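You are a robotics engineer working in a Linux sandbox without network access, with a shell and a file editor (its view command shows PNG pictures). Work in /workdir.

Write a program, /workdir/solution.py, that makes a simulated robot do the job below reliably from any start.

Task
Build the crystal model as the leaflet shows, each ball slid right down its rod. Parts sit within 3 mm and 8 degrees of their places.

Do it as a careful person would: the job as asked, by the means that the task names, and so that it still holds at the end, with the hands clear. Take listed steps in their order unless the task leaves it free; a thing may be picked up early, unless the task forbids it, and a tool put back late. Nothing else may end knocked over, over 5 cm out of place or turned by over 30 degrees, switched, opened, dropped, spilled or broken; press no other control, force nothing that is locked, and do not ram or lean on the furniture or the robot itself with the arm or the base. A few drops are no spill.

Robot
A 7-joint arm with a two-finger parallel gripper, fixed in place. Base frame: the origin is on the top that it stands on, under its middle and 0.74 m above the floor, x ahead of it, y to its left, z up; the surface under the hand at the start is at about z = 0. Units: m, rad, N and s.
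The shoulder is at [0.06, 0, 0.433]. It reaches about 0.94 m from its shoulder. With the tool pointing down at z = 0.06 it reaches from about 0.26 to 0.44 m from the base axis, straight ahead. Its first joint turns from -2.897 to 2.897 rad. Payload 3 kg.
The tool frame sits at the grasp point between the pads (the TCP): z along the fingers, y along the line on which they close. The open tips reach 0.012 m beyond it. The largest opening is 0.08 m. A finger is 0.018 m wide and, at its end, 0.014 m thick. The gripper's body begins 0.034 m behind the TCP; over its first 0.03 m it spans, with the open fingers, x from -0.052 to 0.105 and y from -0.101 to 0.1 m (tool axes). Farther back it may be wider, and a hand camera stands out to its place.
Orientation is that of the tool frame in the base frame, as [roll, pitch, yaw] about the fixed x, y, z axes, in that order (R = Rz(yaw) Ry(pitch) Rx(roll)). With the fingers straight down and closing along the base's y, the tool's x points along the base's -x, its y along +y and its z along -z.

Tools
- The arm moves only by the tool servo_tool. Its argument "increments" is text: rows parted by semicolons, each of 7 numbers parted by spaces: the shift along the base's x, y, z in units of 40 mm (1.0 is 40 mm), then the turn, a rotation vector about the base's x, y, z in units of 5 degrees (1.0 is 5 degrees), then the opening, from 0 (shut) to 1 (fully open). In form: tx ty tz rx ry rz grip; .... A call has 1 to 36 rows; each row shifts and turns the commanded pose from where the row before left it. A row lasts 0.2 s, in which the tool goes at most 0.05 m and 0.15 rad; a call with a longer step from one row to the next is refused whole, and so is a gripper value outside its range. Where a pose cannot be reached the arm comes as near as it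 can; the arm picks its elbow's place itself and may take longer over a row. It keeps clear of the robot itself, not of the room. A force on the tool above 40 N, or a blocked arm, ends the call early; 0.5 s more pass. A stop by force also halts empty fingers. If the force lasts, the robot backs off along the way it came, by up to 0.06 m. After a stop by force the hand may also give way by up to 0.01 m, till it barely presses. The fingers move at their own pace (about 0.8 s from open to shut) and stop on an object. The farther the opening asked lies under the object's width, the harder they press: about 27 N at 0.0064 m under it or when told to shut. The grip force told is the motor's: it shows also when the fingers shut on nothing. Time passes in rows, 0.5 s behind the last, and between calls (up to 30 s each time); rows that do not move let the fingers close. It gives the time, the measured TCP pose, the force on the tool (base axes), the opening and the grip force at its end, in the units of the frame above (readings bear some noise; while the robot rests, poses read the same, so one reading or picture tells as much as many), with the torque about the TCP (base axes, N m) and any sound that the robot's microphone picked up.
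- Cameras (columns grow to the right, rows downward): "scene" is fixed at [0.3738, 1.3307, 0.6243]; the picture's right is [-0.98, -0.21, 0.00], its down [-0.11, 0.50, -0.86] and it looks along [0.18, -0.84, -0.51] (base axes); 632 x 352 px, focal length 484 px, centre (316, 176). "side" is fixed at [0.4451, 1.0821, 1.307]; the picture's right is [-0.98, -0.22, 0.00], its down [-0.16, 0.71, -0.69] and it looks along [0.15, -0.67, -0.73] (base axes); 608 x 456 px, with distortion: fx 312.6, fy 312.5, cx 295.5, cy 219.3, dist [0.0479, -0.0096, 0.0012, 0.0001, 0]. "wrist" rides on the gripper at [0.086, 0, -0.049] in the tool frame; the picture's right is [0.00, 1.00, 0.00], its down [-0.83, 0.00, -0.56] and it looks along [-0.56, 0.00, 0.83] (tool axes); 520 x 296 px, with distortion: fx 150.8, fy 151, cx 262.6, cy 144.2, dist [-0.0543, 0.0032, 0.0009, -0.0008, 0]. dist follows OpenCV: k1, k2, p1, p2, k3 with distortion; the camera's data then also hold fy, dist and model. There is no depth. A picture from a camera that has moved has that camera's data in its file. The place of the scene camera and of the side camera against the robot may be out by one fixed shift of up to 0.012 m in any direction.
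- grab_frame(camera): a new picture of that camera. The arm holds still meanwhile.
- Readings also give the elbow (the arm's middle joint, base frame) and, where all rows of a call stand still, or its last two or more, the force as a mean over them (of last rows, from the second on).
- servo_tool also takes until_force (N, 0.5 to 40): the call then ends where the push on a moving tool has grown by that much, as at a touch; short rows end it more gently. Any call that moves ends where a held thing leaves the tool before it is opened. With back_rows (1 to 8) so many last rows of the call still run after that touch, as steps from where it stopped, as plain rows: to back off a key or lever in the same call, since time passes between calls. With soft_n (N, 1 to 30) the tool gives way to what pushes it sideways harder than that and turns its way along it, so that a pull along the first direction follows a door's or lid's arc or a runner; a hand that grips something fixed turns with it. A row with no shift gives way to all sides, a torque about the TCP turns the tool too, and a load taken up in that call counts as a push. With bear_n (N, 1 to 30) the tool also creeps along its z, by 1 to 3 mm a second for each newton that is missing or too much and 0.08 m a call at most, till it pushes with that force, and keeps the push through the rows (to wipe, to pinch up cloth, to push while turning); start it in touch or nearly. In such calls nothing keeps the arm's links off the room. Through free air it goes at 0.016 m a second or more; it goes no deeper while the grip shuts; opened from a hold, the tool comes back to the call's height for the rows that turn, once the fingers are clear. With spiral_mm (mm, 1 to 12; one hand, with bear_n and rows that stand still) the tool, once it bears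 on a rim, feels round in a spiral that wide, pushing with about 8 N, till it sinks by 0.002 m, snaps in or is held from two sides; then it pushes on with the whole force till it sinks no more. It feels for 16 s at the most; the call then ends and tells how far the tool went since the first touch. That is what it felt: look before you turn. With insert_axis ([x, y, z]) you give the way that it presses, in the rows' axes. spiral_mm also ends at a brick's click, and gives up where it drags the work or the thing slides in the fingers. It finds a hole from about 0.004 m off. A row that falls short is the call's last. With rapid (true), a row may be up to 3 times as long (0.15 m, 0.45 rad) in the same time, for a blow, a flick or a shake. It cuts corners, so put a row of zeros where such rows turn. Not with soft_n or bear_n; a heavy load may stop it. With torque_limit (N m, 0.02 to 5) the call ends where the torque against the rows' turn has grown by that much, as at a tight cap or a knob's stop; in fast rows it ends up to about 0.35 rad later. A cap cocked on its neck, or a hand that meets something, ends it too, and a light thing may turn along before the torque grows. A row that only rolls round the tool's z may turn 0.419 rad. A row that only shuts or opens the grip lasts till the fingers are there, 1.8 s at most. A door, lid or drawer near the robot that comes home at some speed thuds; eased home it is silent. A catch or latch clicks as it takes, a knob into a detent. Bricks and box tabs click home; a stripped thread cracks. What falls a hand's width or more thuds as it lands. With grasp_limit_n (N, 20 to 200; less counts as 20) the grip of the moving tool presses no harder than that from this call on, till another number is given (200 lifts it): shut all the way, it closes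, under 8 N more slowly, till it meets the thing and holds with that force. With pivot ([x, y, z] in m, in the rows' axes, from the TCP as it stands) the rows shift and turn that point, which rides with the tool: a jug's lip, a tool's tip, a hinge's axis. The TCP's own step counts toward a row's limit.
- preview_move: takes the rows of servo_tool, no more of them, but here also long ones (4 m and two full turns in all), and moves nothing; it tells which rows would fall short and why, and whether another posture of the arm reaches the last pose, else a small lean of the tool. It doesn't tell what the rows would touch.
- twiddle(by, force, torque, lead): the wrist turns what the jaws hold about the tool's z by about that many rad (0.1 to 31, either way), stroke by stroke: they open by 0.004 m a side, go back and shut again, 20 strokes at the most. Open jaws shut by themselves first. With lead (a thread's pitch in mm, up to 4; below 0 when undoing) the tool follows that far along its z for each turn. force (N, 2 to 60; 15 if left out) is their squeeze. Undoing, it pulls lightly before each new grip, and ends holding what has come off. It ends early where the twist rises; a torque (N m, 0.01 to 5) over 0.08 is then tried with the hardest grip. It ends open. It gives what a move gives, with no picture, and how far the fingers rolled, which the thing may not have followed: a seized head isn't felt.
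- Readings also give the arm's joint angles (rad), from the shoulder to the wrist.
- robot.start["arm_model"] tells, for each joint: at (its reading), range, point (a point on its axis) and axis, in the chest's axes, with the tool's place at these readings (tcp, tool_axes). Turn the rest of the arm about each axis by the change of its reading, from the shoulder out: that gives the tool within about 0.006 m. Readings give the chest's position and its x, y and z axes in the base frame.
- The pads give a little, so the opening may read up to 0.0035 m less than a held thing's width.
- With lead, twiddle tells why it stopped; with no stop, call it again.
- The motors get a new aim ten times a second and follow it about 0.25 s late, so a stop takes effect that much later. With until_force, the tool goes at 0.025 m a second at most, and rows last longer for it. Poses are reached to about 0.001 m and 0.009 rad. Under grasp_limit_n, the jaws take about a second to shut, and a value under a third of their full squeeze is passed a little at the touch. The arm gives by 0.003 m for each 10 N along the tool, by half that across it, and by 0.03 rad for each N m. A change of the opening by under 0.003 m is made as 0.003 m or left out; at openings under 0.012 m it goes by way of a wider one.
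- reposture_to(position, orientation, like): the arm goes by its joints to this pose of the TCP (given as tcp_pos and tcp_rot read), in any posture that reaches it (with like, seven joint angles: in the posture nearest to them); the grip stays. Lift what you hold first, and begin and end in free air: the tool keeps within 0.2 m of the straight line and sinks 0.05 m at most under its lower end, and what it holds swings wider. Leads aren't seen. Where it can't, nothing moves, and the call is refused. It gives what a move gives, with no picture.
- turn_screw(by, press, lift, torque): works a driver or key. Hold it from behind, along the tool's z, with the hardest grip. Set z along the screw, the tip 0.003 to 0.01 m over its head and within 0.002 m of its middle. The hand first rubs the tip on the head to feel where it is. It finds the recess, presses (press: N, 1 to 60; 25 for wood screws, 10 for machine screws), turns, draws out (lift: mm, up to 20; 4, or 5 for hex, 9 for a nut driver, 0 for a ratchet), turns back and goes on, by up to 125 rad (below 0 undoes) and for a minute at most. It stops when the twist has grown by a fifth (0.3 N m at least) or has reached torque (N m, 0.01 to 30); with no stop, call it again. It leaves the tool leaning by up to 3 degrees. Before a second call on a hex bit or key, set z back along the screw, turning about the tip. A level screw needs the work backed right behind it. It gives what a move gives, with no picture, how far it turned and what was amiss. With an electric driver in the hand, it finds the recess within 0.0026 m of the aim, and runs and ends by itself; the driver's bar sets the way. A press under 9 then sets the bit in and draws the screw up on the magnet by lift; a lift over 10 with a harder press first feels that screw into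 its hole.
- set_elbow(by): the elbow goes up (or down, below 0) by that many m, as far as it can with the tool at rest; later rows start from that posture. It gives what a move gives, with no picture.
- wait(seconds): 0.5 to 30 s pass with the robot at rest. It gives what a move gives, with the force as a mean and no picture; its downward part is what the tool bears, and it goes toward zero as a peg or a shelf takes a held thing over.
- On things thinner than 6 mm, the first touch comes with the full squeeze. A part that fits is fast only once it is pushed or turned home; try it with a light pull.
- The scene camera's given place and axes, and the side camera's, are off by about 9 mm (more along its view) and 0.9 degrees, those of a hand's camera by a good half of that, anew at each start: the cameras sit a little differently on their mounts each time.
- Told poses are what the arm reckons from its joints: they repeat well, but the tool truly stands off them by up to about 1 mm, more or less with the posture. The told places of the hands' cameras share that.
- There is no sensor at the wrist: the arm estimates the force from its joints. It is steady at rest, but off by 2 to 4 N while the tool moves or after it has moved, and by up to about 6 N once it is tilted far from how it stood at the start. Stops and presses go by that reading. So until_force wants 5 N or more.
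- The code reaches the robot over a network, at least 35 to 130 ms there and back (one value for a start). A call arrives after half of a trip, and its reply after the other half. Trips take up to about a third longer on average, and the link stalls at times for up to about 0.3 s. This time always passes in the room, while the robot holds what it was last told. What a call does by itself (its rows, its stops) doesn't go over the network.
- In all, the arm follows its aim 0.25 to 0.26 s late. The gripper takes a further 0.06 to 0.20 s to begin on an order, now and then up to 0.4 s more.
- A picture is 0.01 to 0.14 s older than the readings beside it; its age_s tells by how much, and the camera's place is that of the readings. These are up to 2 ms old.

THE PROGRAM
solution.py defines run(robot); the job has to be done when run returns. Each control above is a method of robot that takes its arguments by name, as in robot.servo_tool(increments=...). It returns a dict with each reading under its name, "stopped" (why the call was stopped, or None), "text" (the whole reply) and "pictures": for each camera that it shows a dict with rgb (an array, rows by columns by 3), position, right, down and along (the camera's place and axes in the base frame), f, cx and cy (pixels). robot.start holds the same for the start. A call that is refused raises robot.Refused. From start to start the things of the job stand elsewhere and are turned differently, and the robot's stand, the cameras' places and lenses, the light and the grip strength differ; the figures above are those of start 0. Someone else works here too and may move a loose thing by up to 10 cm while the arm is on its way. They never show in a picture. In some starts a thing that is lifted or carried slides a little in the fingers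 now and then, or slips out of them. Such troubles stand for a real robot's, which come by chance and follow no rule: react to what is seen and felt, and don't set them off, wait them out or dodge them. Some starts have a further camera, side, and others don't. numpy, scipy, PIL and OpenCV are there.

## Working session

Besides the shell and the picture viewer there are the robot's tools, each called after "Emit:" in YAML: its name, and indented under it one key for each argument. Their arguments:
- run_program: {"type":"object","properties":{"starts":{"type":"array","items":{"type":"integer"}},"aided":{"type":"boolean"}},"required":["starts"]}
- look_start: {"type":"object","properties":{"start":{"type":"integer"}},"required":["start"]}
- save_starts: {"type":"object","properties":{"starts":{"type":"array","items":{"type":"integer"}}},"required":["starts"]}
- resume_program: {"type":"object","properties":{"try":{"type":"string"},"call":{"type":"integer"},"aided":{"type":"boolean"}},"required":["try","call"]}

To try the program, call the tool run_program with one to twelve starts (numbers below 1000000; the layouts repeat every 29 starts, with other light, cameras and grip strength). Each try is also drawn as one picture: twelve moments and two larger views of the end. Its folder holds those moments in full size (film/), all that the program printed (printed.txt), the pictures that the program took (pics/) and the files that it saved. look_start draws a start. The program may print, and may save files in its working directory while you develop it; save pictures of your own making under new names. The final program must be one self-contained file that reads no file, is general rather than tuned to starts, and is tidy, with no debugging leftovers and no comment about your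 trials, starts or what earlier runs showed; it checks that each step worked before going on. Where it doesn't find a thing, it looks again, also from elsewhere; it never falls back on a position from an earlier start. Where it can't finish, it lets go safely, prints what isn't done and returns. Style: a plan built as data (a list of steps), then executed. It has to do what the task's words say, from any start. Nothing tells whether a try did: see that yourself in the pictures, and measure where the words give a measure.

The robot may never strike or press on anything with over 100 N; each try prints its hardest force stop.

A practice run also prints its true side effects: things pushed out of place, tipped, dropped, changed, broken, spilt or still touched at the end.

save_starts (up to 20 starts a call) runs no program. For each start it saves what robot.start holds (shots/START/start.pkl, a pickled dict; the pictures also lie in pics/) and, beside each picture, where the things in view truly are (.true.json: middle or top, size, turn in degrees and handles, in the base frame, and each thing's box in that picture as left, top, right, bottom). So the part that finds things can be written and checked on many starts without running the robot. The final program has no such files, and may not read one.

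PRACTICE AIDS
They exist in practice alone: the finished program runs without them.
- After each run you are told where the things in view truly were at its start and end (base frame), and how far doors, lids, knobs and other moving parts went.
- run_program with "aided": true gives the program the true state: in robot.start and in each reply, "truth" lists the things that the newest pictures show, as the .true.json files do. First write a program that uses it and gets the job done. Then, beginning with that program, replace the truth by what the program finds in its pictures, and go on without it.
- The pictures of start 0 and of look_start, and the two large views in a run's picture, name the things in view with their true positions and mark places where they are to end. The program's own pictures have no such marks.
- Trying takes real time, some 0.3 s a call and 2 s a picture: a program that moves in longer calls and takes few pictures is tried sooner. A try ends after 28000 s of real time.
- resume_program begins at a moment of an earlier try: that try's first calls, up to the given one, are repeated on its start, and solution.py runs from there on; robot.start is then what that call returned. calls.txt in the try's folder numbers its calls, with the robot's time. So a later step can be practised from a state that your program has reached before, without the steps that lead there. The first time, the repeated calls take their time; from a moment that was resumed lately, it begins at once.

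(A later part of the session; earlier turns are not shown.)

View /tmp/a.png

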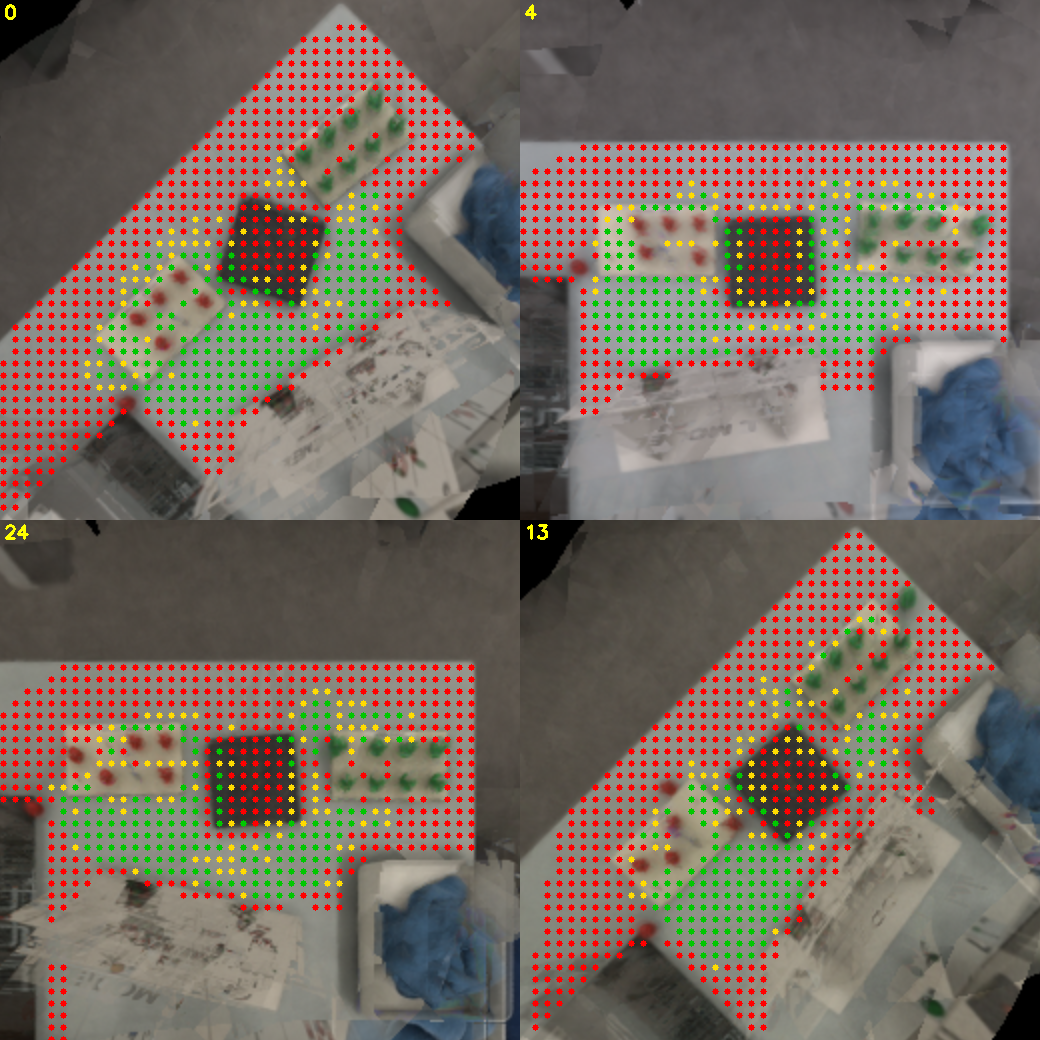

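```bash
cd /workdir && wc -l src/*.py && cat src/a_head.py src/a_idbg.py src/b_view.py src/c_kin.py src/d_arm.py
```

```text
  128 src/a_head.py
    9 src/a_idbg.py
  265 src/b_view.py
   69 src/c_kin.py
   60 src/d_arm.py
  271 src/e_parts.py
  150 src/f_base.py
  162 src/g_scene.py
  233 src/h_plan.py
  405 src/i_job.py
 1752 total
"""Builds the crystal model of the leaflet, with the wrist camera as the only eye."""
from collections import Counter
from contextlib import suppress
from dataclasses import dataclass, replace
from functools import cached_property

import cv2
import numpy as np
from scipy import ndimage
from scipy.optimize import least_squares
from scipy.spatial.transform import Rotation


# ---------------------------------------------------------------- the kit and the plan (m)

@dataclass(frozen=True)
class Kind:
    """A bored ball. Its ends lie `below` and `above` the ball's centre, and the pads take it at `hold`."""
    name: str
    colour: str
    below: float
    above: float
    hold: float

    @property
    def radius(self):
        return RADIUS[self.colour]

    @property
    def stemmed(self):
        return self.above > self.radius

    @property
    def reversible(self):
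        return self.above == self.below

    def depth(self, rise):
        """How far the part reaches under its ball's centre, when its axis has this upward share."""
        ends = np.maximum(self.below * rise, -self.above * rise) + STEM_RADIUS * np.sqrt(1.000001 - rise ** 2)
        return np.maximum(ends, self.radius * (np.abs(rise) < 0.9))


@dataclass(frozen=True)
class Step:
    """A part goes on one of these rods, where its ball ends at this height."""
    kind: Kind
    rods: tuple
    height: float
    where: str


RADIUS = {"red": 0.015, "green": 0.018, "blue": 0.013}
BALL_HEIGHTS = {"red": 0.02, "green": 0.023, "blue": 0.04}
STEM_RADIUS, ROD_RADIUS, BORE_RADIUS = 0.0063, 0.0023, 0.003
COUNTERSINK_RADIUS, COUNTERSINK_DEPTH = 0.0045, 0.002
RED = Kind("red ball", "red", 0.0135, 0.0135, 0.0)
BLUE = Kind("two-stemmed blue ball", "blue", 0.0415, 0.0415, 0.025)
LONG_GREEN = Kind("long-stemmed green ball", "green", 0.0165, 0.0935, 0.075)
GREEN = Kind("plain green ball", "green", 0.0165, 0.0165, 0.0)

PLATE_HALF, PLATE_FOOT, PLATE_TOP, PITCH = 0.085, 0.005, 0.020, 0.055
TIPS = np.array([[0, 0, 0.176]]
                + [[x * PITCH, y * PITCH, 0.120] for x, y in ((1, 0), (0, 1), (-1, 0), (0, -1))]
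                + [[x * PITCH, y * PITCH, 0.176] for x, y in ((1, 1), (-1, 1), (-1, -1), (1, -1))])
COLLARS = np.array([0.026] + 4 * [0.081] + 4 * [0.022])
CENTRE, FACES, CORNERS = (0,), (1, 2, 3, 4), (5, 6, 7, 8)
TRAY_HALF, TRAY_TOP, PEG_TOP = np.array([0.115, 0.07]), 0.008, 0.021
PEGS = np.array([[x, y, 0] for x in (-0.087, -0.029, 0.029, 0.087) for y in (-0.025, 0.041)])

PLAN = ([Step(RED, CENTRE, 0.038, "the foot of the centre rod"),
         Step(BLUE, CENTRE, 0.093, "the centre rod"),
         Step(RED, CENTRE, 0.148, "the top of the centre rod")]
        + 4 * [Step(RED, FACES, 0.093, "a short rod")]
        + 4 * [Step(LONG_GREEN, CORNERS, 0.038, "the foot of a corner rod")]
        + 4 * [Step(GREEN, CORNERS, 0.148, "the top of a corner rod")])


# ---------------------------------------------------------------- vectors

UP = np.array([0.0, 0.0, 1.0])
LEVEL = np.array([1.0, 1.0, 0.0])


def length(v):
    return np.linalg.norm(v, axis=-1)


def unit(v):
    return v / np.maximum(length(v), 1e-12)[..., None]


def dot(a, b):
    return (a * b).sum(-1)


def angle_between(a, b):
    return np.arccos(np.clip(dot(a, b), -1, 1))


def across(d):
    """Two unit vectors square to d and to each other."""
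    a = unit(np.cross(d, np.where(np.abs(d[..., :1]) < 0.8, [1.0, 0.0, 0.0], [0.0, 1.0, 0.0])))
    return a, np.cross(d, a)


def circle(d, count):
    """Unit vectors all round the direction d, along a new last-but-one axis."""
    a, b = across(d)
    around = np.linspace(0, 2 * np.pi, count, endpoint=False)[:, None]
    return np.cos(around) * a[..., None, :] + np.sin(around) * b[..., None, :]


def heading(angle):
    angle = np.asarray(angle, float)
    return np.stack([np.cos(angle), np.sin(angle), np.zeros_like(angle)], -1)


def azimuth(v):
    return np.arctan2(v[..., 1], v[..., 0])


def turn(vector):
    return Rotation.from_rotvec(vector).as_matrix()


def turn_onto(a, b):
    """The shortest turn that takes the direction a to b."""
    return turn(unit(np.cross(a, b)) * angle_between(a, b))
def note(*a):  # DBG
    with np.printoptions(precision=4, suppress=True, linewidth=200, legacy="1.25"):  # DBG
        text = " ".join("%.3f" % v if isinstance(v, (float, np.floating)) else str(v) for v in a)  # DBG
    with open("notes.txt", "a") as f:  # DBG
        f.write(text + "\n")  # DBG
def record(*a):  # DBG
    import pickle  # DBG
    with open("looks.pkl", "ab") as f:  # DBG
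        pickle.dump(a, f)  # DBG


# ---------------------------------------------------------------- pictures

def told_axes(picture):
    return Rotation.from_matrix(np.column_stack([picture["right"], picture["down"], picture["along"]])).as_matrix()


def tool_pose(reply):
    return np.array(reply["tcp_pos"], float), Rotation.from_euler("xyz", reply["tcp_rot"]).as_matrix()


class Mount:
    """How the camera's told pose follows from the tool's, and the `error` (shift, turn) that is found in it."""

    def __init__(self):
        self.slopes, self.offsets, self.turns = [0.1 * np.eye(6)[3:]], [np.zeros(3)], []
        self.place, self.shift, self.axes = np.zeros(3), np.zeros(3), np.eye(3)
        self.error = np.zeros(6)

    def learn(self, picture, place, axes):
        """The camera is told to be at `place` on the tool, and off that by one `shift` in the base frame."""
        self.slopes.append(np.hstack([axes, np.eye(3)]))
        self.offsets.append(picture["position"] - place)
        self.turns.append(axes.T @ told_axes(picture))
        fit = np.linalg.lstsq(np.vstack(self.slopes), np.concatenate(self.offsets), rcond=None)[0]
        self.place, self.shift, self.axes = fit[:3], fit[3:], Rotation.from_matrix(self.turns).mean().as_matrix()


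class View:
    """A wrist picture with the poses of the camera and the tool."""

    def __init__(self, picture, mount):
        raw = np.asarray(picture["rgb"], np.float32)
        self.rgb = cv2.GaussianBlur(raw, (0, 0), 0.5)
        self.light = cv2.GaussianBlur((raw / 255) ** 2.2, (0, 0), 0.5)
        self.mount = mount
        self.position, self.told_axes = np.asarray(picture["position"], float), told_axes(picture)
        self.f = float(picture["f"])
        self.lens = np.array([[self.f, 0, picture["cx"]], [0, picture.get("fy", self.f), picture["cy"]], [0, 0, 1]])
        self.dist = np.asarray(picture.get("dist", np.zeros(5)), float)

    @cached_property
    def masks(self):
        return {colour: is_colour(self.rgb, colour).astype(np.float32) for colour in RADIUS}

    @cached_property
    def shade(self):
        return np.log(self.light.sum(-1) + 0.003)

    @cached_property
    def slope(self):
        smooth = cv2.GaussianBlur(np.log(self.rgb + 3), (0, 0), 0.7)
        return length(np.concatenate(np.gradient(smooth, axis=(0, 1)), -1)) / np.sqrt(3)

    @cached_property
    def chroma(self):
        """Log strength of the colour, which highlights don't change."""
        return np.log(np.ptp(self.light, axis=-1) + 0.002)

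    @property
    def told_place(self):
        return self.position - self.mount.shift

    @property
    def tool_axes(self):
        return self.told_axes @ self.mount.axes.T

    @property
    def tool_place(self):
        return self.told_place - self.tool_axes @ self.mount.place

    @property
    def place(self):
        return self.told_place + self.told_axes @ self.mount.error[:3]

    @property
    def axes(self):
        return self.told_axes @ turn(self.mount.error[3:])

    def pixel(self, points):
        """The width of a pixel at these points."""
        return length(points - self.place) / self.f

    def project(self, points):
        """Pixels of points in the base frame; far off the picture for those it can't see."""
        c = (points - self.place) @ self.axes
        depth = np.maximum(c[..., 2], 1e-6)
        x, y = c[..., 0] / depth, c[..., 1] / depth
        r2 = np.minimum(x * x + y * y, 7.0)
        k1, k2, p1, p2, k3 = self.dist
        gain = 1 + r2 * (k1 + r2 * (k2 + r2 * k3))
        u = x * gain + 2 * p1 * x * y + p2 * (r2 + 2 * x * x)
        v = y * gain + 2 * p2 * x * y + p1 * (r2 + 2 * y * y)
        uv = np.stack([u, v], -1) * np.diag(self.lens)[:2] + self.lens[:2, 2] - 0.5
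        return np.where((r2 < 7.0)[..., None], uv, -99.0)

    def rays(self, uv):
        flat = cv2.undistortPointsIter(np.asarray(uv, float).reshape(-1, 1, 2) + 0.5, self.lens, self.dist,
                                       None, None, (cv2.TERM_CRITERIA_COUNT, 20, 0)).reshape(-1, 2)
        return unit(np.column_stack([flat, np.ones(len(flat))])) @ self.axes.T

    def frames(self, points):
        uv = self.project(points)
        return ((uv >= 1) & (uv <= np.array(self.rgb.shape[1::-1]) - 2)).all(-1)

    def shows(self, points, blobs=()):
        """Which points lie in the picture, behind neither the hand nor a blob (x, y, z, radius)."""
        eye = (self.place - self.tool_place) @ self.tool_axes
        ray = (points - self.place) @ self.tool_axes
        share = (eye[0] + 0.011) / np.maximum(-ray[..., 0], 1e-9)
        y, z = eye[1] + share * ray[..., 1], eye[2] + share * ray[..., 2]
        seen = self.frames(points) & ~((share < 1) & (z < 0.016) & ((np.abs(y) < 0.075) | (z < -0.025)))
        if len(blobs):
            ray, to = unit(points - self.place), blobs[:, :3] - self.place
            along = ray @ to.T
            near = dot(to, to) - along ** 2 < (blobs[:, 3] + 2 * along / self.f) ** 2
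            seen &= ~(near & (along > 0) & (along < length(points - self.place)[..., None])).any(-1)
        return seen

    def sample(self, image, points):
        uv = self.project(points)
        where = [uv[..., 1].ravel(), uv[..., 0].ravel()]
        planes = image[None] if image.ndim == 2 else image.transpose(2, 0, 1)
        values = np.stack([ndimage.map_coordinates(plane, where, order=1, mode="nearest") for plane in planes], -1)
        return values.reshape(uv.shape[:-1] + image.shape[2:])


def is_colour(rgb, colour):
    r, g, b = rgb[..., 0], rgb[..., 1], rgb[..., 2]
    if colour == "red":
        return (r > 1.8 * g + 6) & (r > 1.8 * b + 6)
    if colour == "green":
        return (g > 1.35 * r + 5) & (g > 1.2 * b + 4)
    return (b > 1.4 * r + 6) & (b > 1.25 * g + 4)


def peak(curves, where, span=7):
    """The middle of each curve's highest hump, among the places `where`."""
    near = np.abs(np.arange(curves.shape[-1]) - curves.argmax(-1)[..., None]) <= span
    weight = np.maximum(curves - 0.4 * curves.max(-1, keepdims=True), 0) * near + 1e-12
    return dot(weight, where) / weight.sum(-1)


# ---------------------------------------------------------------- balls in one picture

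@dataclass
class Sighting:
    """The outline of a ball in one view: a cone with its axis in the camera's frame."""
    view: View
    colour: str
    axis: np.ndarray
    angle: float
    support: float

    @property
    def ray(self):
        return self.view.axes @ self.axis

    @property
    def distance(self):
        return RADIUS[self.colour] / np.sin(self.angle)

    @property
    def centre(self):
        return self.view.place + self.ray * self.distance

    def at_height(self, z):
        return self.view.place + self.ray * (z - self.view.place[2]) / self.ray[2]

    def miss(self, point):
        return length(np.cross(point - self.view.place, self.ray))

    def fits(self, centre, tolerance):
        """Whether a ball at this centre has the direction and the size that were seen."""
        return self.miss(centre) < tolerance and abs(length(centre - self.view.place) / self.distance - 1) < 0.15


def rim_points(view, ray, angle, colour, reach):
    """Rays on the ball's rim, searched within `reach` pixels of the given cone."""
    outward = circle(ray, 64)
    steps = np.arange(-reach - 2.5, reach + 2.51, 0.25)
    angles = angle + steps / view.f
    points = view.place + np.cos(angles)[:, None] * ray + np.sin(angles)[:, None] * outward[:, None]
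    profiles = view.sample(view.rgb, points)
    slopes = length(np.diff(view.sample(view.light, points), axis=1))
    coloured = is_colour(profiles, colour)
    found = []
    for k in np.flatnonzero(view.frames(points).all(1)):
        ends = np.flatnonzero(coloured[k, :-1] & ~coloured[k, 1:])
        ends = ends[(ends >= 7) & (ends < len(steps) - 10)]
        if not len(ends):
            continue
        end = ends[np.argmin(np.abs(steps[ends]))]
        inner, outer = profiles[k, end - 7:end - 3].mean(0), profiles[k, end + 7:end + 11].mean(0)
        if length(outer - inner) > 25 and is_colour(inner, colour) and not is_colour(outer, colour):
            edge = angle + peak(slopes[k, end - 5:end + 10], steps[end - 5:end + 10] + 0.125) / view.f
            found.append(np.cos(edge) * ray + np.sin(edge) * outward[k])
    return np.array(found)


def fit_cone(rays, angle, pixel):
    """The cone of about that angle on which most of the rays lie."""
    picks = np.random.default_rng(0).integers(len(rays), size=(200, 3))
    picks = rays[picks[(np.diff(np.sort(picks), axis=1) > 1).all(1)]]
    axes = np.cross(picks[:, 1] - picks[:, 0], picks[:, 2] - picks[:, 0])
    axes = unit(axes * np.sign(dot(axes, picks[:, 0]))[:, None])
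    angles = angle_between(axes, picks[:, 0])
    misses = (angle_between(axes[:, None], rays) - angles[:, None]) / pixel
    score = np.exp(-(misses / 0.4) ** 2).sum(1) * (np.abs(angles / angle - 1) < 0.25)
    if not len(score) or score.max() < 8:
        return None
    miss = misses[np.argmax(score)]
    for _ in range(4):
        weight = np.exp(-(miss / 0.6) ** 2)
        plane = np.linalg.lstsq(rays * weight[:, None], weight, rcond=None)[0]
        axis, angle = unit(plane), np.arccos(min(1 - 1e-9, 1 / length(plane)))
        miss = (angle_between(rays, axis) - angle) / pixel
    return axis, angle, (np.abs(miss) < 0.55).sum() / 64


def sight(view, centre, colour, reach=3.0):
    """Measures the ball that is expected at `centre`, or gives None."""
    distance = length(centre - view.place)
    if distance < 2 * RADIUS[colour] or not view.frames(centre):
        return None
    ray, angle = unit(centre - view.place), np.arcsin(RADIUS[colour] / distance)
    for span in (reach, 1.5):
        rim = rim_points(view, ray, angle, colour, span)
        cone = fit_cone(rim, angle, 1 / view.f) if len(rim) >= 16 else None
        if cone is None:
            return None
        ray, angle, support = cone
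    return Sighting(view, colour, ray @ view.axes, angle, support) if support > 0.33 else None


def ball_cover(view, centres, colour):
    """How well the colour fills the outline of a ball at each of these places, and ends there."""
    ring = RADIUS[colour] * circle(unit(centres - view.place), 16)
    cover = [view.sample(view.masks[colour], centres[:, None] + size * ring).mean(1) for size in (0.5, 0.8, 1.35)]
    return 0.3 * cover[0] + 0.7 * cover[1] - 0.8 * cover[2]


def find_balls(view, colour, height=0.025):
    """All balls of a colour that lie at about this height."""
    rows, columns = np.nonzero(cv2.morphologyEx(view.masks[colour], cv2.MORPH_CLOSE, np.ones((7, 7))))
    keep = (rows + columns) % 2 == 0
    if not keep.any():
        return []
    rays = view.rays(np.column_stack([columns[keep], rows[keep]]))
    rays = rays[rays[:, 2] < -0.3]
    distances = (height - view.place[2]) / rays[:, 2]
    centres = view.place + rays * distances[:, None]
    score, found = ball_cover(view, centres, colour) * in_reach(centres), []
    for _ in range(24):
        if score.max(initial=0) < 0.4:
            break
        best = np.argmax(score)
        angle = RADIUS[colour] / distances[best]
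        score[rays @ rays[best] > np.cos(0.9 * angle)] = 0
        seen = sight(view, centres[best], colour, reach=max(2.5, 0.3 * view.f * angle))
        if seen and abs(seen.angle - angle) < 0.7 / view.f + 0.14 * seen.angle:
            if all(angle_between(seen.ray, other.ray) > 0.6 * seen.angle for other in found):
                found.append(seen)
    return found


# ---------------------------------------------------------------- the arm's geometry

SHOULDER = np.array([0.06, 0.0, 0.433])
UPPER_ARM, FOREARM, WRIST_OFFSET, HAND_LENGTH = 0.3266, 0.3928, 0.088, 0.2068
UPPER_ARM_BEND, FOREARM_BEND = 0.2554, 0.2116
ROLL_RANGE = (-3.45, 1.9)
# Spheres that make up the forearm: (to the left of the wrist, back from it, radius)
FOREARM_BLOBS = np.array([[0, 0, 0.06], [0.082, 0, 0.058], [0.075, 0.07, 0.055],
                          [0.02, 0.08, 0.055], [0.06, 0.15, 0.055], [0, 0.22, 0.065]])


def tool_axes(yaw, tilt):
    """Tool frames with the camera's side toward `yaw` and the fingers leaning that way by `tilt`."""
    yaw, tilt = np.broadcast_arrays(yaw, tilt)
    level, sin, cos = heading(yaw), np.sin(tilt)[..., None], np.cos(tilt)[..., None]
    x, z = level * cos + UP * sin, level * sin - UP * cos
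    return np.stack([x, np.cross(z, x), z], -1)


def bearing(point):
    return azimuth(point - SHOULDER)


def reach_of(point):
    return length((point - SHOULDER) * LEVEL)


def in_reach(point):
    return (reach_of(point) > 0.42) & (reach_of(point) < 0.96)


def polar(reach, angle, height):
    return SHOULDER * LEVEL + reach * heading(angle) + height * UP


@dataclass
class Posture:
    """Elbow-up postures, with the centres of FOREARM_BLOBS; `ease` is below zero where a joint runs out."""
    joints: np.ndarray
    forearm: np.ndarray
    ease: np.ndarray


def posture_for(place, axes):
    x, z = axes[..., 0], axes[..., 2]
    flange = place - HAND_LENGTH * z
    out = unit(np.cross(np.cross(UP, heading(bearing(flange))), -z))
    for _ in range(8):
        wrist = flange - WRIST_OFFSET * out
        swing, span = bearing(wrist), length(wrist - SHOULDER)
        held = np.minimum(span, UPPER_ARM + FOREARM - 1e-6)
        line = np.arctan2(reach_of(wrist), wrist[..., 2] - SHOULDER[2])
        upper = line - np.arccos(np.clip((UPPER_ARM ** 2 + held ** 2 - FOREARM ** 2) / (2 * UPPER_ARM * held), -1, 1))
        lower = line + np.arccos(np.clip((FOREARM ** 2 + held ** 2 - UPPER_ARM ** 2) / (2 * FOREARM * held), -1, 1))
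        lower = lower + FOREARM_BEND
        along = heading(swing) * np.sin(lower)[..., None] + UP * np.cos(lower)[..., None]
        out = unit(out + 2 * unit(along - dot(along, z)[..., None] * z + 1e-9))
    hinge, level = np.cross(out, z), np.cross(UP, heading(swing))
    twist = np.arctan2(dot(np.cross(level, hinge), along), dot(level, hinge))
    bend = angle_between(along, z)
    roll = np.arctan2(dot(np.cross(-out, x), z), dot(-out, x))
    roll = np.where(roll > 2.35, roll - 2 * np.pi, roll)
    joints = np.stack([swing, upper - UPPER_ARM_BEND, 0 * swing, lower - upper + UPPER_ARM_BEND, twist, bend, roll], -1)
    forearm = wrist[..., None, :] + FOREARM_BLOBS[:, :2] @ np.stack([hinge, -along], -2)
    ease = np.min([(0.718 - span) / 0.018, (bend - 0.1) / 0.15, (1.7 - np.abs(twist)) / 0.4,
                   (roll - ROLL_RANGE[0]) / 0.1, (ROLL_RANGE[1] - roll) / 0.1], axis=0)
    return Posture(joints, forearm, ease)


# ---------------------------------------------------------------- moving

FULL_OPENING = 0.08


class Arm:
    """Moves the tool and keeps the newest readings. `aim` is the pose that the motors were last told."""

    def __init__(self, robot):
        self.robot = robot
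        self.opening = FULL_OPENING
        self.read(robot.start)
        self.aim = self.place, self.axes

    def read(self, reply):
        self.reply = reply
        self.place, self.axes = tool_pose(reply)
        self.force = np.array(reply["contact_force"], float)  # DBG
        self.width = float(reply["gripper_width"])
        if "ound" in reply.get("text", "").split("\n")[-1] or reply.get("sound"): note("   SOUND", reply.get("sound"), reply["text"][-150:])  # DBG
        if reply["stopped"]:
            self.aim = self.place, self.axes
        return not reply["stopped"]

    def rows(self, steps, **limits):
        grip = self.opening / FULL_OPENING
        rows = [" ".join(f"{v:.5f}" for v in (*shift / 0.04, *np.degrees(spin) / 5, grip)) for shift, spin in steps]
        return all(self.read(self.robot.servo_tool(increments=";".join(rows[k:k + 36]), **limits))
                   for k in range(0, len(rows), 36))

    def line(self, place, axes=None, speed=0.15, rest=0, **limits):
        """Goes straight to a pose; False where it was stopped."""
        start, axes = self.aim[0], self.aim[1] if axes is None else axes
        shift, spin = place - start, Rotation.from_matrix(axes @ self.aim[1].T).as_rotvec()
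        count = int(max(1, np.ceil(length(shift) / (0.2 * speed)), np.ceil(length(spin) / 0.1)))
        self.aim = place, axes
        arrived = self.rows([(shift / count, spin / count)] * count + [(np.zeros(3), np.zeros(3))] * rest, **limits)
        if not arrived and "on the row's line" in self.reply["stopped"]:
            self.aim = start + unit(shift) * dot(self.place - start, unit(shift)), axes
        return arrived

    def swing(self, place, axes):
        """Goes by the joints to a pose, elbow up. Only for high places in free air."""
        try:
            reply = self.robot.reposture_to(position=place.tolist(), like=posture_for(place, axes).joints.tolist(),
                                            orientation=Rotation.from_matrix(axes).as_euler("xyz").tolist())
        except self.robot.Refused:
            note("   REFUSED", place)  # DBG
            return False
        self.aim = place, axes
        return self.read(reply)

    def grip(self, opening):
        self.opening = min(opening, FULL_OPENING)
        return self.rows([(np.zeros(3), np.zeros(3))])

    def rest(self, seconds=0.5):
        return self.read(self.robot.wait(seconds=seconds))
```

```bash
cd /workdir && cat src/e_parts.py src/f_base.py
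```

```text
# ---------------------------------------------------------------- parts in several pictures

@dataclass(eq=False)
class Part:
    """`axis` runs along the bore toward the upper end (None while unknown); the pads take it `hold` along that."""
    kind: Kind
    centre: np.ndarray
    axis: np.ndarray
    hold: float = 0.0

    @property
    def upright(self):
        return self.axis is not None and self.axis[2] > np.cos(np.radians(12 if self.kind.stemmed else 20))

    @property
    def mouth(self):
        return self.centre - self.kind.below * self.axis

    @property
    def grip_point(self):
        return self.centre + self.hold * self.axis if self.hold else self.centre

    @property
    def width(self):
        return 2 * (STEM_RADIUS if self.hold else self.kind.radius)

    def moved(self, place, axes):
        """This part, given in a frame at (place, axes), in the outer frame."""
        return replace(self, centre=place + axes @ self.centre, axis=None if self.axis is None else axes @ self.axis)

    def within(self, place, axes):
        return self.moved(-place @ axes, axes.T)

    def blobs(self):
        """Spheres (x, y, z, radius) that make up the part."""
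        blobs = [[*self.centre, self.kind.radius]]
        if self.kind.stemmed and self.axis is not None:
            for along in np.linspace(-self.kind.below + 0.003, self.kind.above - 0.003, 14):
                blobs.append([*(self.centre + along * self.axis), STEM_RADIUS + 0.001])
        return np.array(blobs)


def triangulate(sightings):
    """The centre that fits the sightings' directions and sizes best."""
    matrix, target = np.zeros((3, 3)), np.zeros(3)
    for seen in sightings:
        along = np.outer(seen.ray, seen.ray)
        weight = (np.eye(3) - along + along * seen.angle ** 2) * (seen.support * seen.angle) ** 2
        matrix, target = matrix + weight, target + weight @ seen.centre
    return np.linalg.solve(matrix, target)


def group_sightings(sightings, tolerance):
    """Sorts sightings into groups that show the same ball from different places."""
    def backing(point, colour):
        miss = length(np.cross(point - eyes, rays))
        near = [k for k in np.argsort(-miss) if miss[k] < tolerance and free[k] and sightings[k].colour == colour]
        return list({id(sightings[k].view): k for k in near}.values())

    eyes, rays = np.array([s.view.place for s in sightings]), np.array([s.ray for s in sightings])
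    seeds = [(k, s.at_height(z)) for k, s in enumerate(sightings)
             for z in ((0.019, 0.046) if s.colour == "blue" else (0.019,))]
    free, groups = np.ones(len(sightings), bool), []
    while free.any():
        group = max((backing(point, sightings[k].colour) for k, point in seeds if free[k]),
                    key=lambda members: sum(sightings[k].support for k in members))
        if len(group) < 2:
            break
        group = max(group, backing(triangulate([sightings[k] for k in group]), sightings[group[0]].colour), key=len)
        free[group] = False
        groups.append([sightings[k] for k in group])
    return groups


def locate_ball(views, colour, centre):
    """Refines the centre of a ball that is about there; gives it with the views' total support."""
    for tolerance in (0.012, 0.004):
        group = [seen for seen in (sight(view, centre, colour) for view in views) if seen and seen.fits(centre, tolerance)]
        centre = triangulate(group) if group else centre
    return centre, sum(seen.support for seen in group)


def locate_balls(views, sightings):
    """Colours and centres of the balls on the bench that several views agree on, the surest first."""
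    guesses = [(group[0].colour, triangulate(group)) for group in group_sightings(sightings, 0.006)]
    guesses += [(seen.colour, seen.centre) for seen in sightings if seen.colour == "blue" and seen.support > 0.55]
    found = []
    for colour, guess in guesses:
        others = np.array([other for _, _, other in found]).reshape(-1, 3)
        if length(others - guess).min(initial=1) > 0.015:
            centre, support = locate_ball(views, colour, guess)
            if support > 1.6 and 0.006 < centre[2] < 0.06 and length(others - centre).min(initial=1) > 0.015:
                found.append((support, colour, centre))
    note("   support", [(c[0], round(float(s), 1)) for s, c, _ in found])  # DBG
    return [ball[1:] for ball in sorted(found, key=lambda ball: -ball[0])]


def calibrate(mount, sightings):
    """Finds the error of the camera's mount from plain colour balls seen from several poses."""
    sightings = [s for s in sightings if s.support > 0.6 and s.colour != "blue"]
    for tolerance in (0.02, 0.008):
        groups = [g for g in group_sightings(sightings, tolerance) if len(g) > 2]
        if len(groups) < 4:
            return False
        seen = [s for g in groups for s in g]
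        ball = np.array([k for k, g in enumerate(groups) for _ in g])
        places, axes = np.array([s.view.told_place for s in seen]), np.array([s.view.told_axes for s in seen])
        first, second = across(np.array([s.axis for s in seen]))
        angles, radii = np.array([s.angle for s in seen]), np.array([RADIUS[s.colour] for s in seen])
        on_tray = np.array([TRAY_TOP + (RED if g[0].colour == "red" else GREEN).below for g in groups])

        def misfit(x):
            centres = x[6:].reshape(-1, 3)
            c = (np.einsum("nij,ni->nj", axes, centres[ball] - places) - x[:3]) @ turn(x[3:6])
            pixels = np.array([dot(unit(c), first), dot(unit(c), second), radii / length(c) - np.sin(angles)])
            return np.concatenate([pixels.ravel() * seen[0].view.f / 0.2, (centres[:, 2] - on_tray) / 0.0008,
                                   x[:6] / np.repeat([0.02, 0.05], 3)])

        x = np.concatenate([mount.error] + [triangulate(g) for g in groups])
        for loss in ("soft_l1", "cauchy"):
            x = least_squares(misfit, x, loss=loss, x_scale="jac", max_nfev=60).x
        mount.error = x[:6]
    return True


def directions(about, spread, step):
    """Directions within `spread` of `about`, some `step` apart."""
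    count = int(4 * np.pi / step ** 2 * (1 - np.cos(spread)) / 2) + 1
    k = np.arange(count)
    z = 1 - (1 - np.cos(spread)) * k / count
    a, b = across(about)
    around = k[:, None] * np.pi * (3 - 5 ** 0.5)
    return z[:, None] * about + np.sqrt(1 - z * z)[:, None] * (np.cos(around) * a + np.sin(around) * b)


def mouth_match(view, kind, centre, axes):
    """How well the picture shows the bore's mouth, if it lay along each of these axes; NaN where hidden."""
    mouth, around = (centre + kind.above * axes)[:, None], circle(axes, 16)
    eye = unit(view.place - mouth)
    facing = dot(eye, axes[:, None])
    if kind.stemmed:
        outer, inner, end = (view.sample(view.shade, mouth + radius * around)
                             for radius in (STEM_RADIUS + 0.0006, STEM_RADIUS - 0.0006, 0.005))
        hole = view.sample(view.shade, mouth - 0.0007 * axes[:, None] + 0.002 * around)
        match = np.minimum(np.abs(outer - inner), 0.3) + 0.6 * np.clip(end - hole, -0.3, 0.3)
    else:
        # The dark spot is what shows of the bore through the countersink.
        rim = COUNTERSINK_DEPTH * (eye / np.maximum(facing, 0.3)[..., None] - axes[:, None]) + BORE_RADIUS * around
        rim = mouth + rim * np.minimum(1, COUNTERSINK_RADIUS / length(rim))[..., None]
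        out = 1.2 * view.pixel(centre) * unit(np.cross(np.roll(rim, -1, 1) - np.roll(rim, 1, 1), eye))
        match = np.clip(view.sample(view.chroma, rim + out) - view.sample(view.chroma, rim - out), -1, 1)
    visible = facing > (0.2 if kind.stemmed else 0.35 + 70 * view.pixel(centre))
    return np.where((visible & view.frames(mouth))[:, 0], match.mean(1), np.nan)


def stem_match(views, kind, centre, axes, blobs=()):
    """For stems along each of these axes: the share of the ball that they hide as they should, less the rest."""
    channel = list(RADIUS).index(kind.colour)
    root = np.sqrt(kind.radius ** 2 - STEM_RADIUS ** 2)
    grid = np.stack(np.meshgrid(*2 * [np.linspace(-1, 1, 21)]), -1).reshape(-1, 2)
    grid = grid[length(grid) <= 1]
    score = np.zeros(len(axes))
    for view in views:
        eye, pixel = unit(view.place - centre), view.pixel(centre)
        disc = (kind.radius - 1.2 * pixel) * grid @ np.array(across(eye))
        disc = disc[view.shows(centre + disc + 0.7 * kind.radius * eye, blobs)]
        light = view.sample(view.light, centre + disc)
        grey = np.clip((0.52 - light[:, channel] / (light.sum(-1) + 1e-4)) / 0.1, -1, 1)
        for stems in (axes, -axes) if kind.reversible else (axes,):
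            side, facing = unit(np.cross(stems, eye)), (stems @ eye)[:, None]
            x, y = np.cross(eye, side) @ disc.T, np.abs(side @ disc.T)
            arc, slant = np.sqrt(np.maximum(STEM_RADIUS ** 2 - y * y, 0)), np.sqrt(1.0001 - facing ** 2)
            inside = np.minimum(STEM_RADIUS - y, x - root * slant + facing * arc)
            inside = np.minimum(inside, kind.above * slant + facing * arc - x)
            score += (np.clip(0.5 + inside / pixel, 0, 1) * (facing > -0.3)) @ grey / len(grid)
    return score / max(len(views), 1)


def stem_outline(views, kind, centre, axes, blobs=()):
    """How clearly both sides of stems along each of these axes stand out from what lies behind."""
    along = np.linspace(kind.radius + 0.005, kind.above - 0.004, 8)
    along = np.concatenate([along, -along]) if kind.reversible else along
    points, total = centre + along[:, None] * axes[:, None], 0
    for view in views:
        side, blur = unit(np.cross(axes[:, None], points - view.place)), view.pixel(centre)
        steps = [np.abs(view.sample(view.shade, points + (edge + blur) * side)
                        - view.sample(view.shade, points + (edge - blur) * side)) for edge in (-STEM_RADIUS, STEM_RADIUS)]
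        clear = view.shows(points, np.vstack([np.reshape(blobs, (-1, 4)), [*centre, kind.radius]]))
        total = total + np.where(clear, np.minimum(steps, 0.3).mean(0), 0.1).mean(1)
    return total / len(views)


def nearest_views(views, centre, blobs=()):
    return sorted((view for view in views if view.shows(centre, blobs)), key=lambda v: length(v.place - centre))[:6]


def standing_stem(colour, centre, views):
    """The stemmed part that stands upright with its ball here, or None."""
    kind = {"blue": BLUE, "green": LONG_GREEN}.get(colour)
    if kind and centre[2] > kind.below - 0.004:
        axes = np.vstack([UP, directions(UP, np.radians(110), 0.3)])
        match = stem_match(nearest_views(views, centre), kind, centre, axes)
        note("   ss", colour, centre, match[0], match.max())  # DBG
        if match[0] > max(0.03, 0.7 * match.max()):
            return Part(kind, centre, UP)
    return None


def identify(colour, centre, views, blobs=()):
    """Tells which kind of part a ball belongs to, and how its bore lies."""
    views = nearest_views(views, centre, blobs)
    plain, stemmed = {"red": (RED, None), "green": (GREEN, LONG_GREEN), "blue": (None, BLUE)}[colour]
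    if not views:
        return Part(plain or stemmed, centre, None)
    axes = directions(UP, np.radians(110), 0.07)
    if plain:
        holes = np.array([mouth_match(view, plain, centre, sign * axes) for view in views for sign in (1, -1)])
        holes = np.nansum(holes, 0) / (np.isfinite(holes).sum(0) + 1)
        bore = axes[np.argmax(holes)] * np.sign(axes[np.argmax(holes), 2])
        note("   id", colour, centre, len(views), "hole", holes.max(), holes[:12].max(), np.degrees(np.arccos(bore[2])))  # DBG
        if holes.max() > 0.25 and bore[2] > np.cos(np.radians(15)):
            return Part(plain, centre, UP)
    if stemmed:
        match = stem_match(views, stemmed, centre, axes, blobs)
        note("   st", colour, centre, len(views), "stem", match.max(), axes[np.argmax(match)])  # DBG
        if not plain or match.max() > 0.012:
            axes = directions(axes[np.argmax(match)], 0.3, 0.02)
            match = stem_match(views, stemmed, centre, axes, blobs) + 0.2 * stem_outline(views, stemmed, centre, axes, blobs)
            axis = axes[np.argmax(match)]
            return Part(stemmed, centre, axis if plain else axis * np.sign(axis[2]))
    return Part(plain, centre, bore if holes.max() > 0.2 else None)


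def examine(view, held):
    """Measures anew a part that is in the hand (tool frame); None where its ball isn't seen."""
    kind, span = held.kind, 0.02 + 0.8 * held.hold
    shifts = span * np.stack(np.meshgrid(np.linspace(-1, 1, 41), 0, np.linspace(-1, 1, 41)), -1).reshape(-1, 3)
    centres = view.tool_place + (held.centre + shifts) @ view.tool_axes.T
    score = ball_cover(view, centres, kind.colour) * view.frames(centres) - 4 * length(shifts)
    seen = sight(view, centres[np.argmax(score)], kind.colour, 5.0)
    if not seen or length(centres - seen.centre).min() > 0.004:
        return None
    before = held.moved(view.tool_place, view.tool_axes)
    now = replace(before, centre=seen.centre)
    if held.hold:
        now.hold = length(before.grip_point - now.centre)
        if length(np.cross(now.centre - before.centre, before.axis)) > 0.0018:
            now.axis = unit(before.grip_point - now.centre)
    if now.axis is not None and (held.hold or not kind.stemmed):
        now.axis = bore_axis(view, now)
    return now.within(view.tool_place, view.tool_axes)


def bore_axis(view, part):
    """The bore's direction in a close view: the part's own, unless the mouth is clearly seen elsewhere."""
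    kind, about = part.kind, part.axis
    if kind.stemmed:
        about = unit(about - (about @ view.tool_axes[:, 1]) * view.tool_axes[:, 1])
        axes = turn(np.arange(-0.008, 0.008, 0.0002)[:, None] / kind.above * view.tool_axes[:, 1]) @ about
    else:
        axes = directions(about, 0.7, 0.025)
    match = np.nan_to_num(mouth_match(view, kind, part.centre, axes))
    if match.max() < (0.28 if kind.stemmed else 0.45):
        note("   no mouth", match.max())  # DBG
        return about
    near = length(axes - axes[np.argmax(match)]) * kind.above < 0.003
    axis = unit(np.maximum(match - 0.8 * match.max(), 0) * near @ axes)
    note("     mouth", match.max(), np.degrees((axis - about) @ view.tool_axes)[:2].round(1))  # DBG
    return axis if length(axis - about) > (0.035 if kind.stemmed else 0.07) else about


# ---------------------------------------------------------------- the bench from above

class Chart:
    """A square grid on the bench round a middle point."""
    CELL, COUNT = 0.004, 320
    LEVELS = np.arange(0, 0.44, 0.008)

    def __init__(self, middle):
        self.corner = middle * LEVEL - self.CELL * self.COUNT / 2 * LEVEL
        x, y = np.meshgrid(np.arange(self.COUNT), np.arange(self.COUNT), indexing="ij")
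        self.points = self.corner + self.CELL * np.stack([x, y, 0 * x], -1)

    def at(self, layer, points):
        """The values of a flat layer, or of one with a third axis for the LEVELS."""
        cells = ((points - self.corner) / [self.CELL, self.CELL, self.LEVELS[1]])[..., :layer.ndim]
        values = ndimage.map_coordinates(layer, cells.reshape(-1, layer.ndim).T, order=1, mode="nearest")
        return values.reshape(points.shape[:-1])

    def distances(self, tops):
        """How far each cell is, at each of the LEVELS, from columns of these heights."""
        flat = np.stack([cv2.distanceTransform(np.uint8(tops <= level), cv2.DIST_L2, 5) for level in self.LEVELS], -1)
        flat, levels = np.minimum(flat * self.CELL, 1), self.LEVELS.astype(np.float32)
        return np.stack([np.hypot(flat[..., :k + 1], levels[k::-1]).min(-1) for k in range(len(levels))], -1)

    def tints(self, view, height):
        """Log brightness, redness and blueness of the plane at this height against the bench's; NaN where unseen."""
        points = self.points + height * UP
        rgb = np.log(view.sample(view.rgb, points) + 3)
        layer = np.stack([rgb[..., 1], rgb[..., 0] - rgb[..., 1], rgb[..., 2] - rgb[..., 1]], -1)
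        seen = view.shows(points) & (unit(view.place - points)[..., 2] > 0.5)
        usual = layer[seen & (np.abs(reach_of(points) - 0.72) < 0.16) & (length(points - view.place) < 0.75)]
        if len(usual) < 500:
            return np.full_like(layer, np.nan)
        bench = np.median(usual[usual[:, 0] > np.percentile(usual[:, 0], 30)], 0)
        return np.where(seen[..., None], layer - bench, np.nan)

    def colours(self, views, height):
        """The median of the views' tints."""
        layers = np.sort([self.tints(view, height) for view in views], 0)
        count = np.isfinite(layers).sum(0, keepdims=True)
        low, high = (np.take_along_axis(layers, np.maximum(k, 0), 0)[0] for k in ((count - 1) // 2, count // 2))
        return np.nan_to_num((low + high) / 2).astype(np.float32)

    def bare(self, view, seeds):
        """Where the view shows the bare bench: large, even patches of its colour that reach to the seeds."""
        bright, red, blue = np.moveaxis(np.nan_to_num(self.tints(view, 0.0), nan=-9), -1, 0)
        even = view.sample(view.slope, self.points) < 0.035
        even &= (red - blue < 0.04) & (np.abs(blue) < 0.07) & (bright > -0.7)
        labels, _ = ndimage.label(ndimage.binary_erosion(even, np.ones((3, 3))))
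        seeded = (np.bincount(labels.ravel(), seeds.ravel()) > 30) & (np.bincount(labels.ravel()) > 800)
        return ndimage.binary_dilation(seeded[labels] & (labels > 0), np.ones((5, 5)))

    def carve(self, views, grounds):
        """For each cell, the lowest height through which two views have seen the ground."""
        tops = np.full(self.points.shape[:2], np.inf)
        for height in self.LEVELS[self.LEVELS < 0.27][::-1]:
            through = 0
            for view, ground in zip(views, grounds):
                eye, gain = (view.place - self.corner)[1::-1] / self.CELL, 1 - height / view.place[2]
                shrink = np.column_stack([gain * np.eye(2), (1 - gain) * eye])
                through = through + cv2.warpAffine(ground.astype(np.float32), shrink, ground.shape) * (gain > 0.1)
            tops[through > 1.5] = height
        return tops

    def rectangles(self, layer, half, wanted):
        """The best places (score, middle, yaw) of rectangles in which the layer is higher than round about."""
        size = int((length(half) + 0.025) / self.CELL)
        local = self.CELL * np.stack(np.meshgrid(*2 * [np.arange(-size, size + 1)], indexing="ij"), -1)
        yaws, scores = np.arange(0, np.pi / 2 if half[0] == half[1] else np.pi, np.radians(3)), []
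        for yaw in yaws:
            x, y = np.moveaxis(local @ turn(yaw * UP)[:2, :2], -1, 0)
            sides = []
            for out, along, (far, wide) in ((x, y, half), (-x, y, half), (y, x, half[::-1]), (-y, x, half[::-1])):
                kernel = (far - out) * np.exp(-((out - far) / 0.008) ** 2) * (np.abs(along) < wide)
                inner, outer = np.maximum(kernel, 0), np.maximum(-kernel, 0)
                sides.append(cv2.filter2D(layer, -1, inner / inner.sum() - outer / outer.sum()))
            scores.append(0.5 * np.min(sides, 0) + 0.5 * np.mean(sides, 0))
        scores, found = np.array(scores) * (np.abs(reach_of(self.points) - 0.69) < 0.18), []
        for _ in range(wanted):
            k, i, j = np.unravel_index(np.argmax(scores), scores.shape)
            found.append((scores[k, i, j], self.points[i, j], yaws[k]))
            scores[:, length(self.points - self.points[i, j]) < 2 * half[1]] = 0
        return found


# ---------------------------------------------------------------- the model's base

def plate_marks(view, place, axes, blobs, reach):
    """Points on the plate's outline: (point, way across the edge, offset seen that way, weight)."""
    out = np.repeat(heading(np.arange(4) * np.pi / 2), 20, 0) @ axes.T
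    along = np.cross(axes[:, 2], out)
    points = place + PLATE_HALF * out + np.tile(np.linspace(-0.078, 0.078, 20), 4)[:, None] * along
    points = points + axes[:, 2] * np.where(dot(view.place - points, out) < 0, PLATE_TOP, PLATE_FOOT)[:, None]
    way = unit(np.cross(along, points - view.place))
    way *= np.sign(dot(way, out))[:, None]
    pixel = view.pixel(points)
    steps = np.arange(-reach - 2, reach + 2.1, 0.25)
    line = points[:, None] + (pixel[:, None] * steps)[..., None] * way[:, None]
    light = np.mean([view.sample(view.light, line + s * along[:, None]).sum(-1) for s in (-0.002, 0, 0.002)], 0)
    rise = np.diff(light, axis=1)
    first = np.argmax(np.diff(np.log(light + 0.01), axis=1), 1)
    rise = rise * (np.abs(np.arange(rise.shape[1]) - first[:, None] - 1) < 8)
    strength = rise.max(1) / (np.take_along_axis(light, first[:, None], 1)[:, 0] + 0.01)
    good = view.shows(points, blobs) & view.frames(line).all(1) & (strength > 0.06)
    offset = peak(rise, steps[:-1] + 0.125) * pixel
    return points[good], way[good], offset[good], 1 / (0.35 * pixel[good])


def rod_marks(view, place, axes, bare_from, blobs, reach):
    """Points on the middle lines of the rods where these are bare, in the form of plate_marks."""
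    local = np.array([[*tip[:2], z] for tip, low in zip(TIPS, bare_from)
                      for z in np.arange(tip[2] - 0.006, low + 0.004, -0.005)])
    points = place + local @ axes.T
    way = np.cross(axes[:, 2], unit(points - view.place))
    slant, way = length(way), unit(way)
    pixel = view.pixel(points)
    steps = np.arange(-reach - 1, reach + 1.1, 0.25)
    half = np.maximum(ROD_RADIUS, 1.1 * pixel)[:, None]
    edges = []
    for side in (-half, half):
        line = points[:, None] + (side + pixel[:, None] * steps)[..., None] * way[:, None]
        light = np.mean([view.sample(view.light, line + s * axes[:, 2]) for s in (-0.002, 0, 0.002)], 0)
        edges.append(length(np.diff(light, axis=1)) / (length(light).mean(1, keepdims=True) + 0.02))
    both = np.sqrt(edges[0] * edges[1])
    good = view.shows(points, blobs) & (slant > 0.25) & (both.max(1) > 0.035)
    offset = peak(both, steps[:-1] + 0.125, span=5) * pixel
    return points[good], way[good], offset[good], 1 / (0.4 * pixel[good])


def fit_base(views, place, axes, bare_from, blobs):
    """The base's pose refined on its edges and rods, and the share of the marks that agree with it."""
    for reach in (6.0, 3.0, 1.5, 1.5):
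        marks = [plate_marks(view, place, axes, b, reach) for view, b in zip(views, blobs)]
        if reach < 4:
            marks += [rod_marks(view, place, axes, bare_from, b, min(reach, 2.0)) for view, b in zip(views, blobs)]
        points, way, offset, weight = (np.concatenate(column) for column in zip(*marks))
        if len(points) < 20:
            return place, axes, 0.0
        slopes = np.hstack([way, np.cross(points - place, way)])
        lean = np.cross(axes[:, 2], UP)
        priors, wanted = np.eye(6)[2:5] / np.array([[0.001], [0.0012], [0.0012]]), np.r_[0, 0, -place[2], lean]
        change = np.zeros(6)
        for scale in (3 * reach, 2 * reach, reach, 1.5, 1.5):
            trust = weight / np.hypot(1, (offset - slopes @ change) * weight / scale)
            change = np.linalg.lstsq(np.vstack([slopes * trust[:, None], priors]),
                                     np.r_[offset * trust, priors @ wanted], rcond=None)[0]
        place, axes = place + change[:3], turn(change[3:]) @ axes
    return place, axes, np.mean(np.abs(offset - slopes @ change) * weight < 1.5)
```

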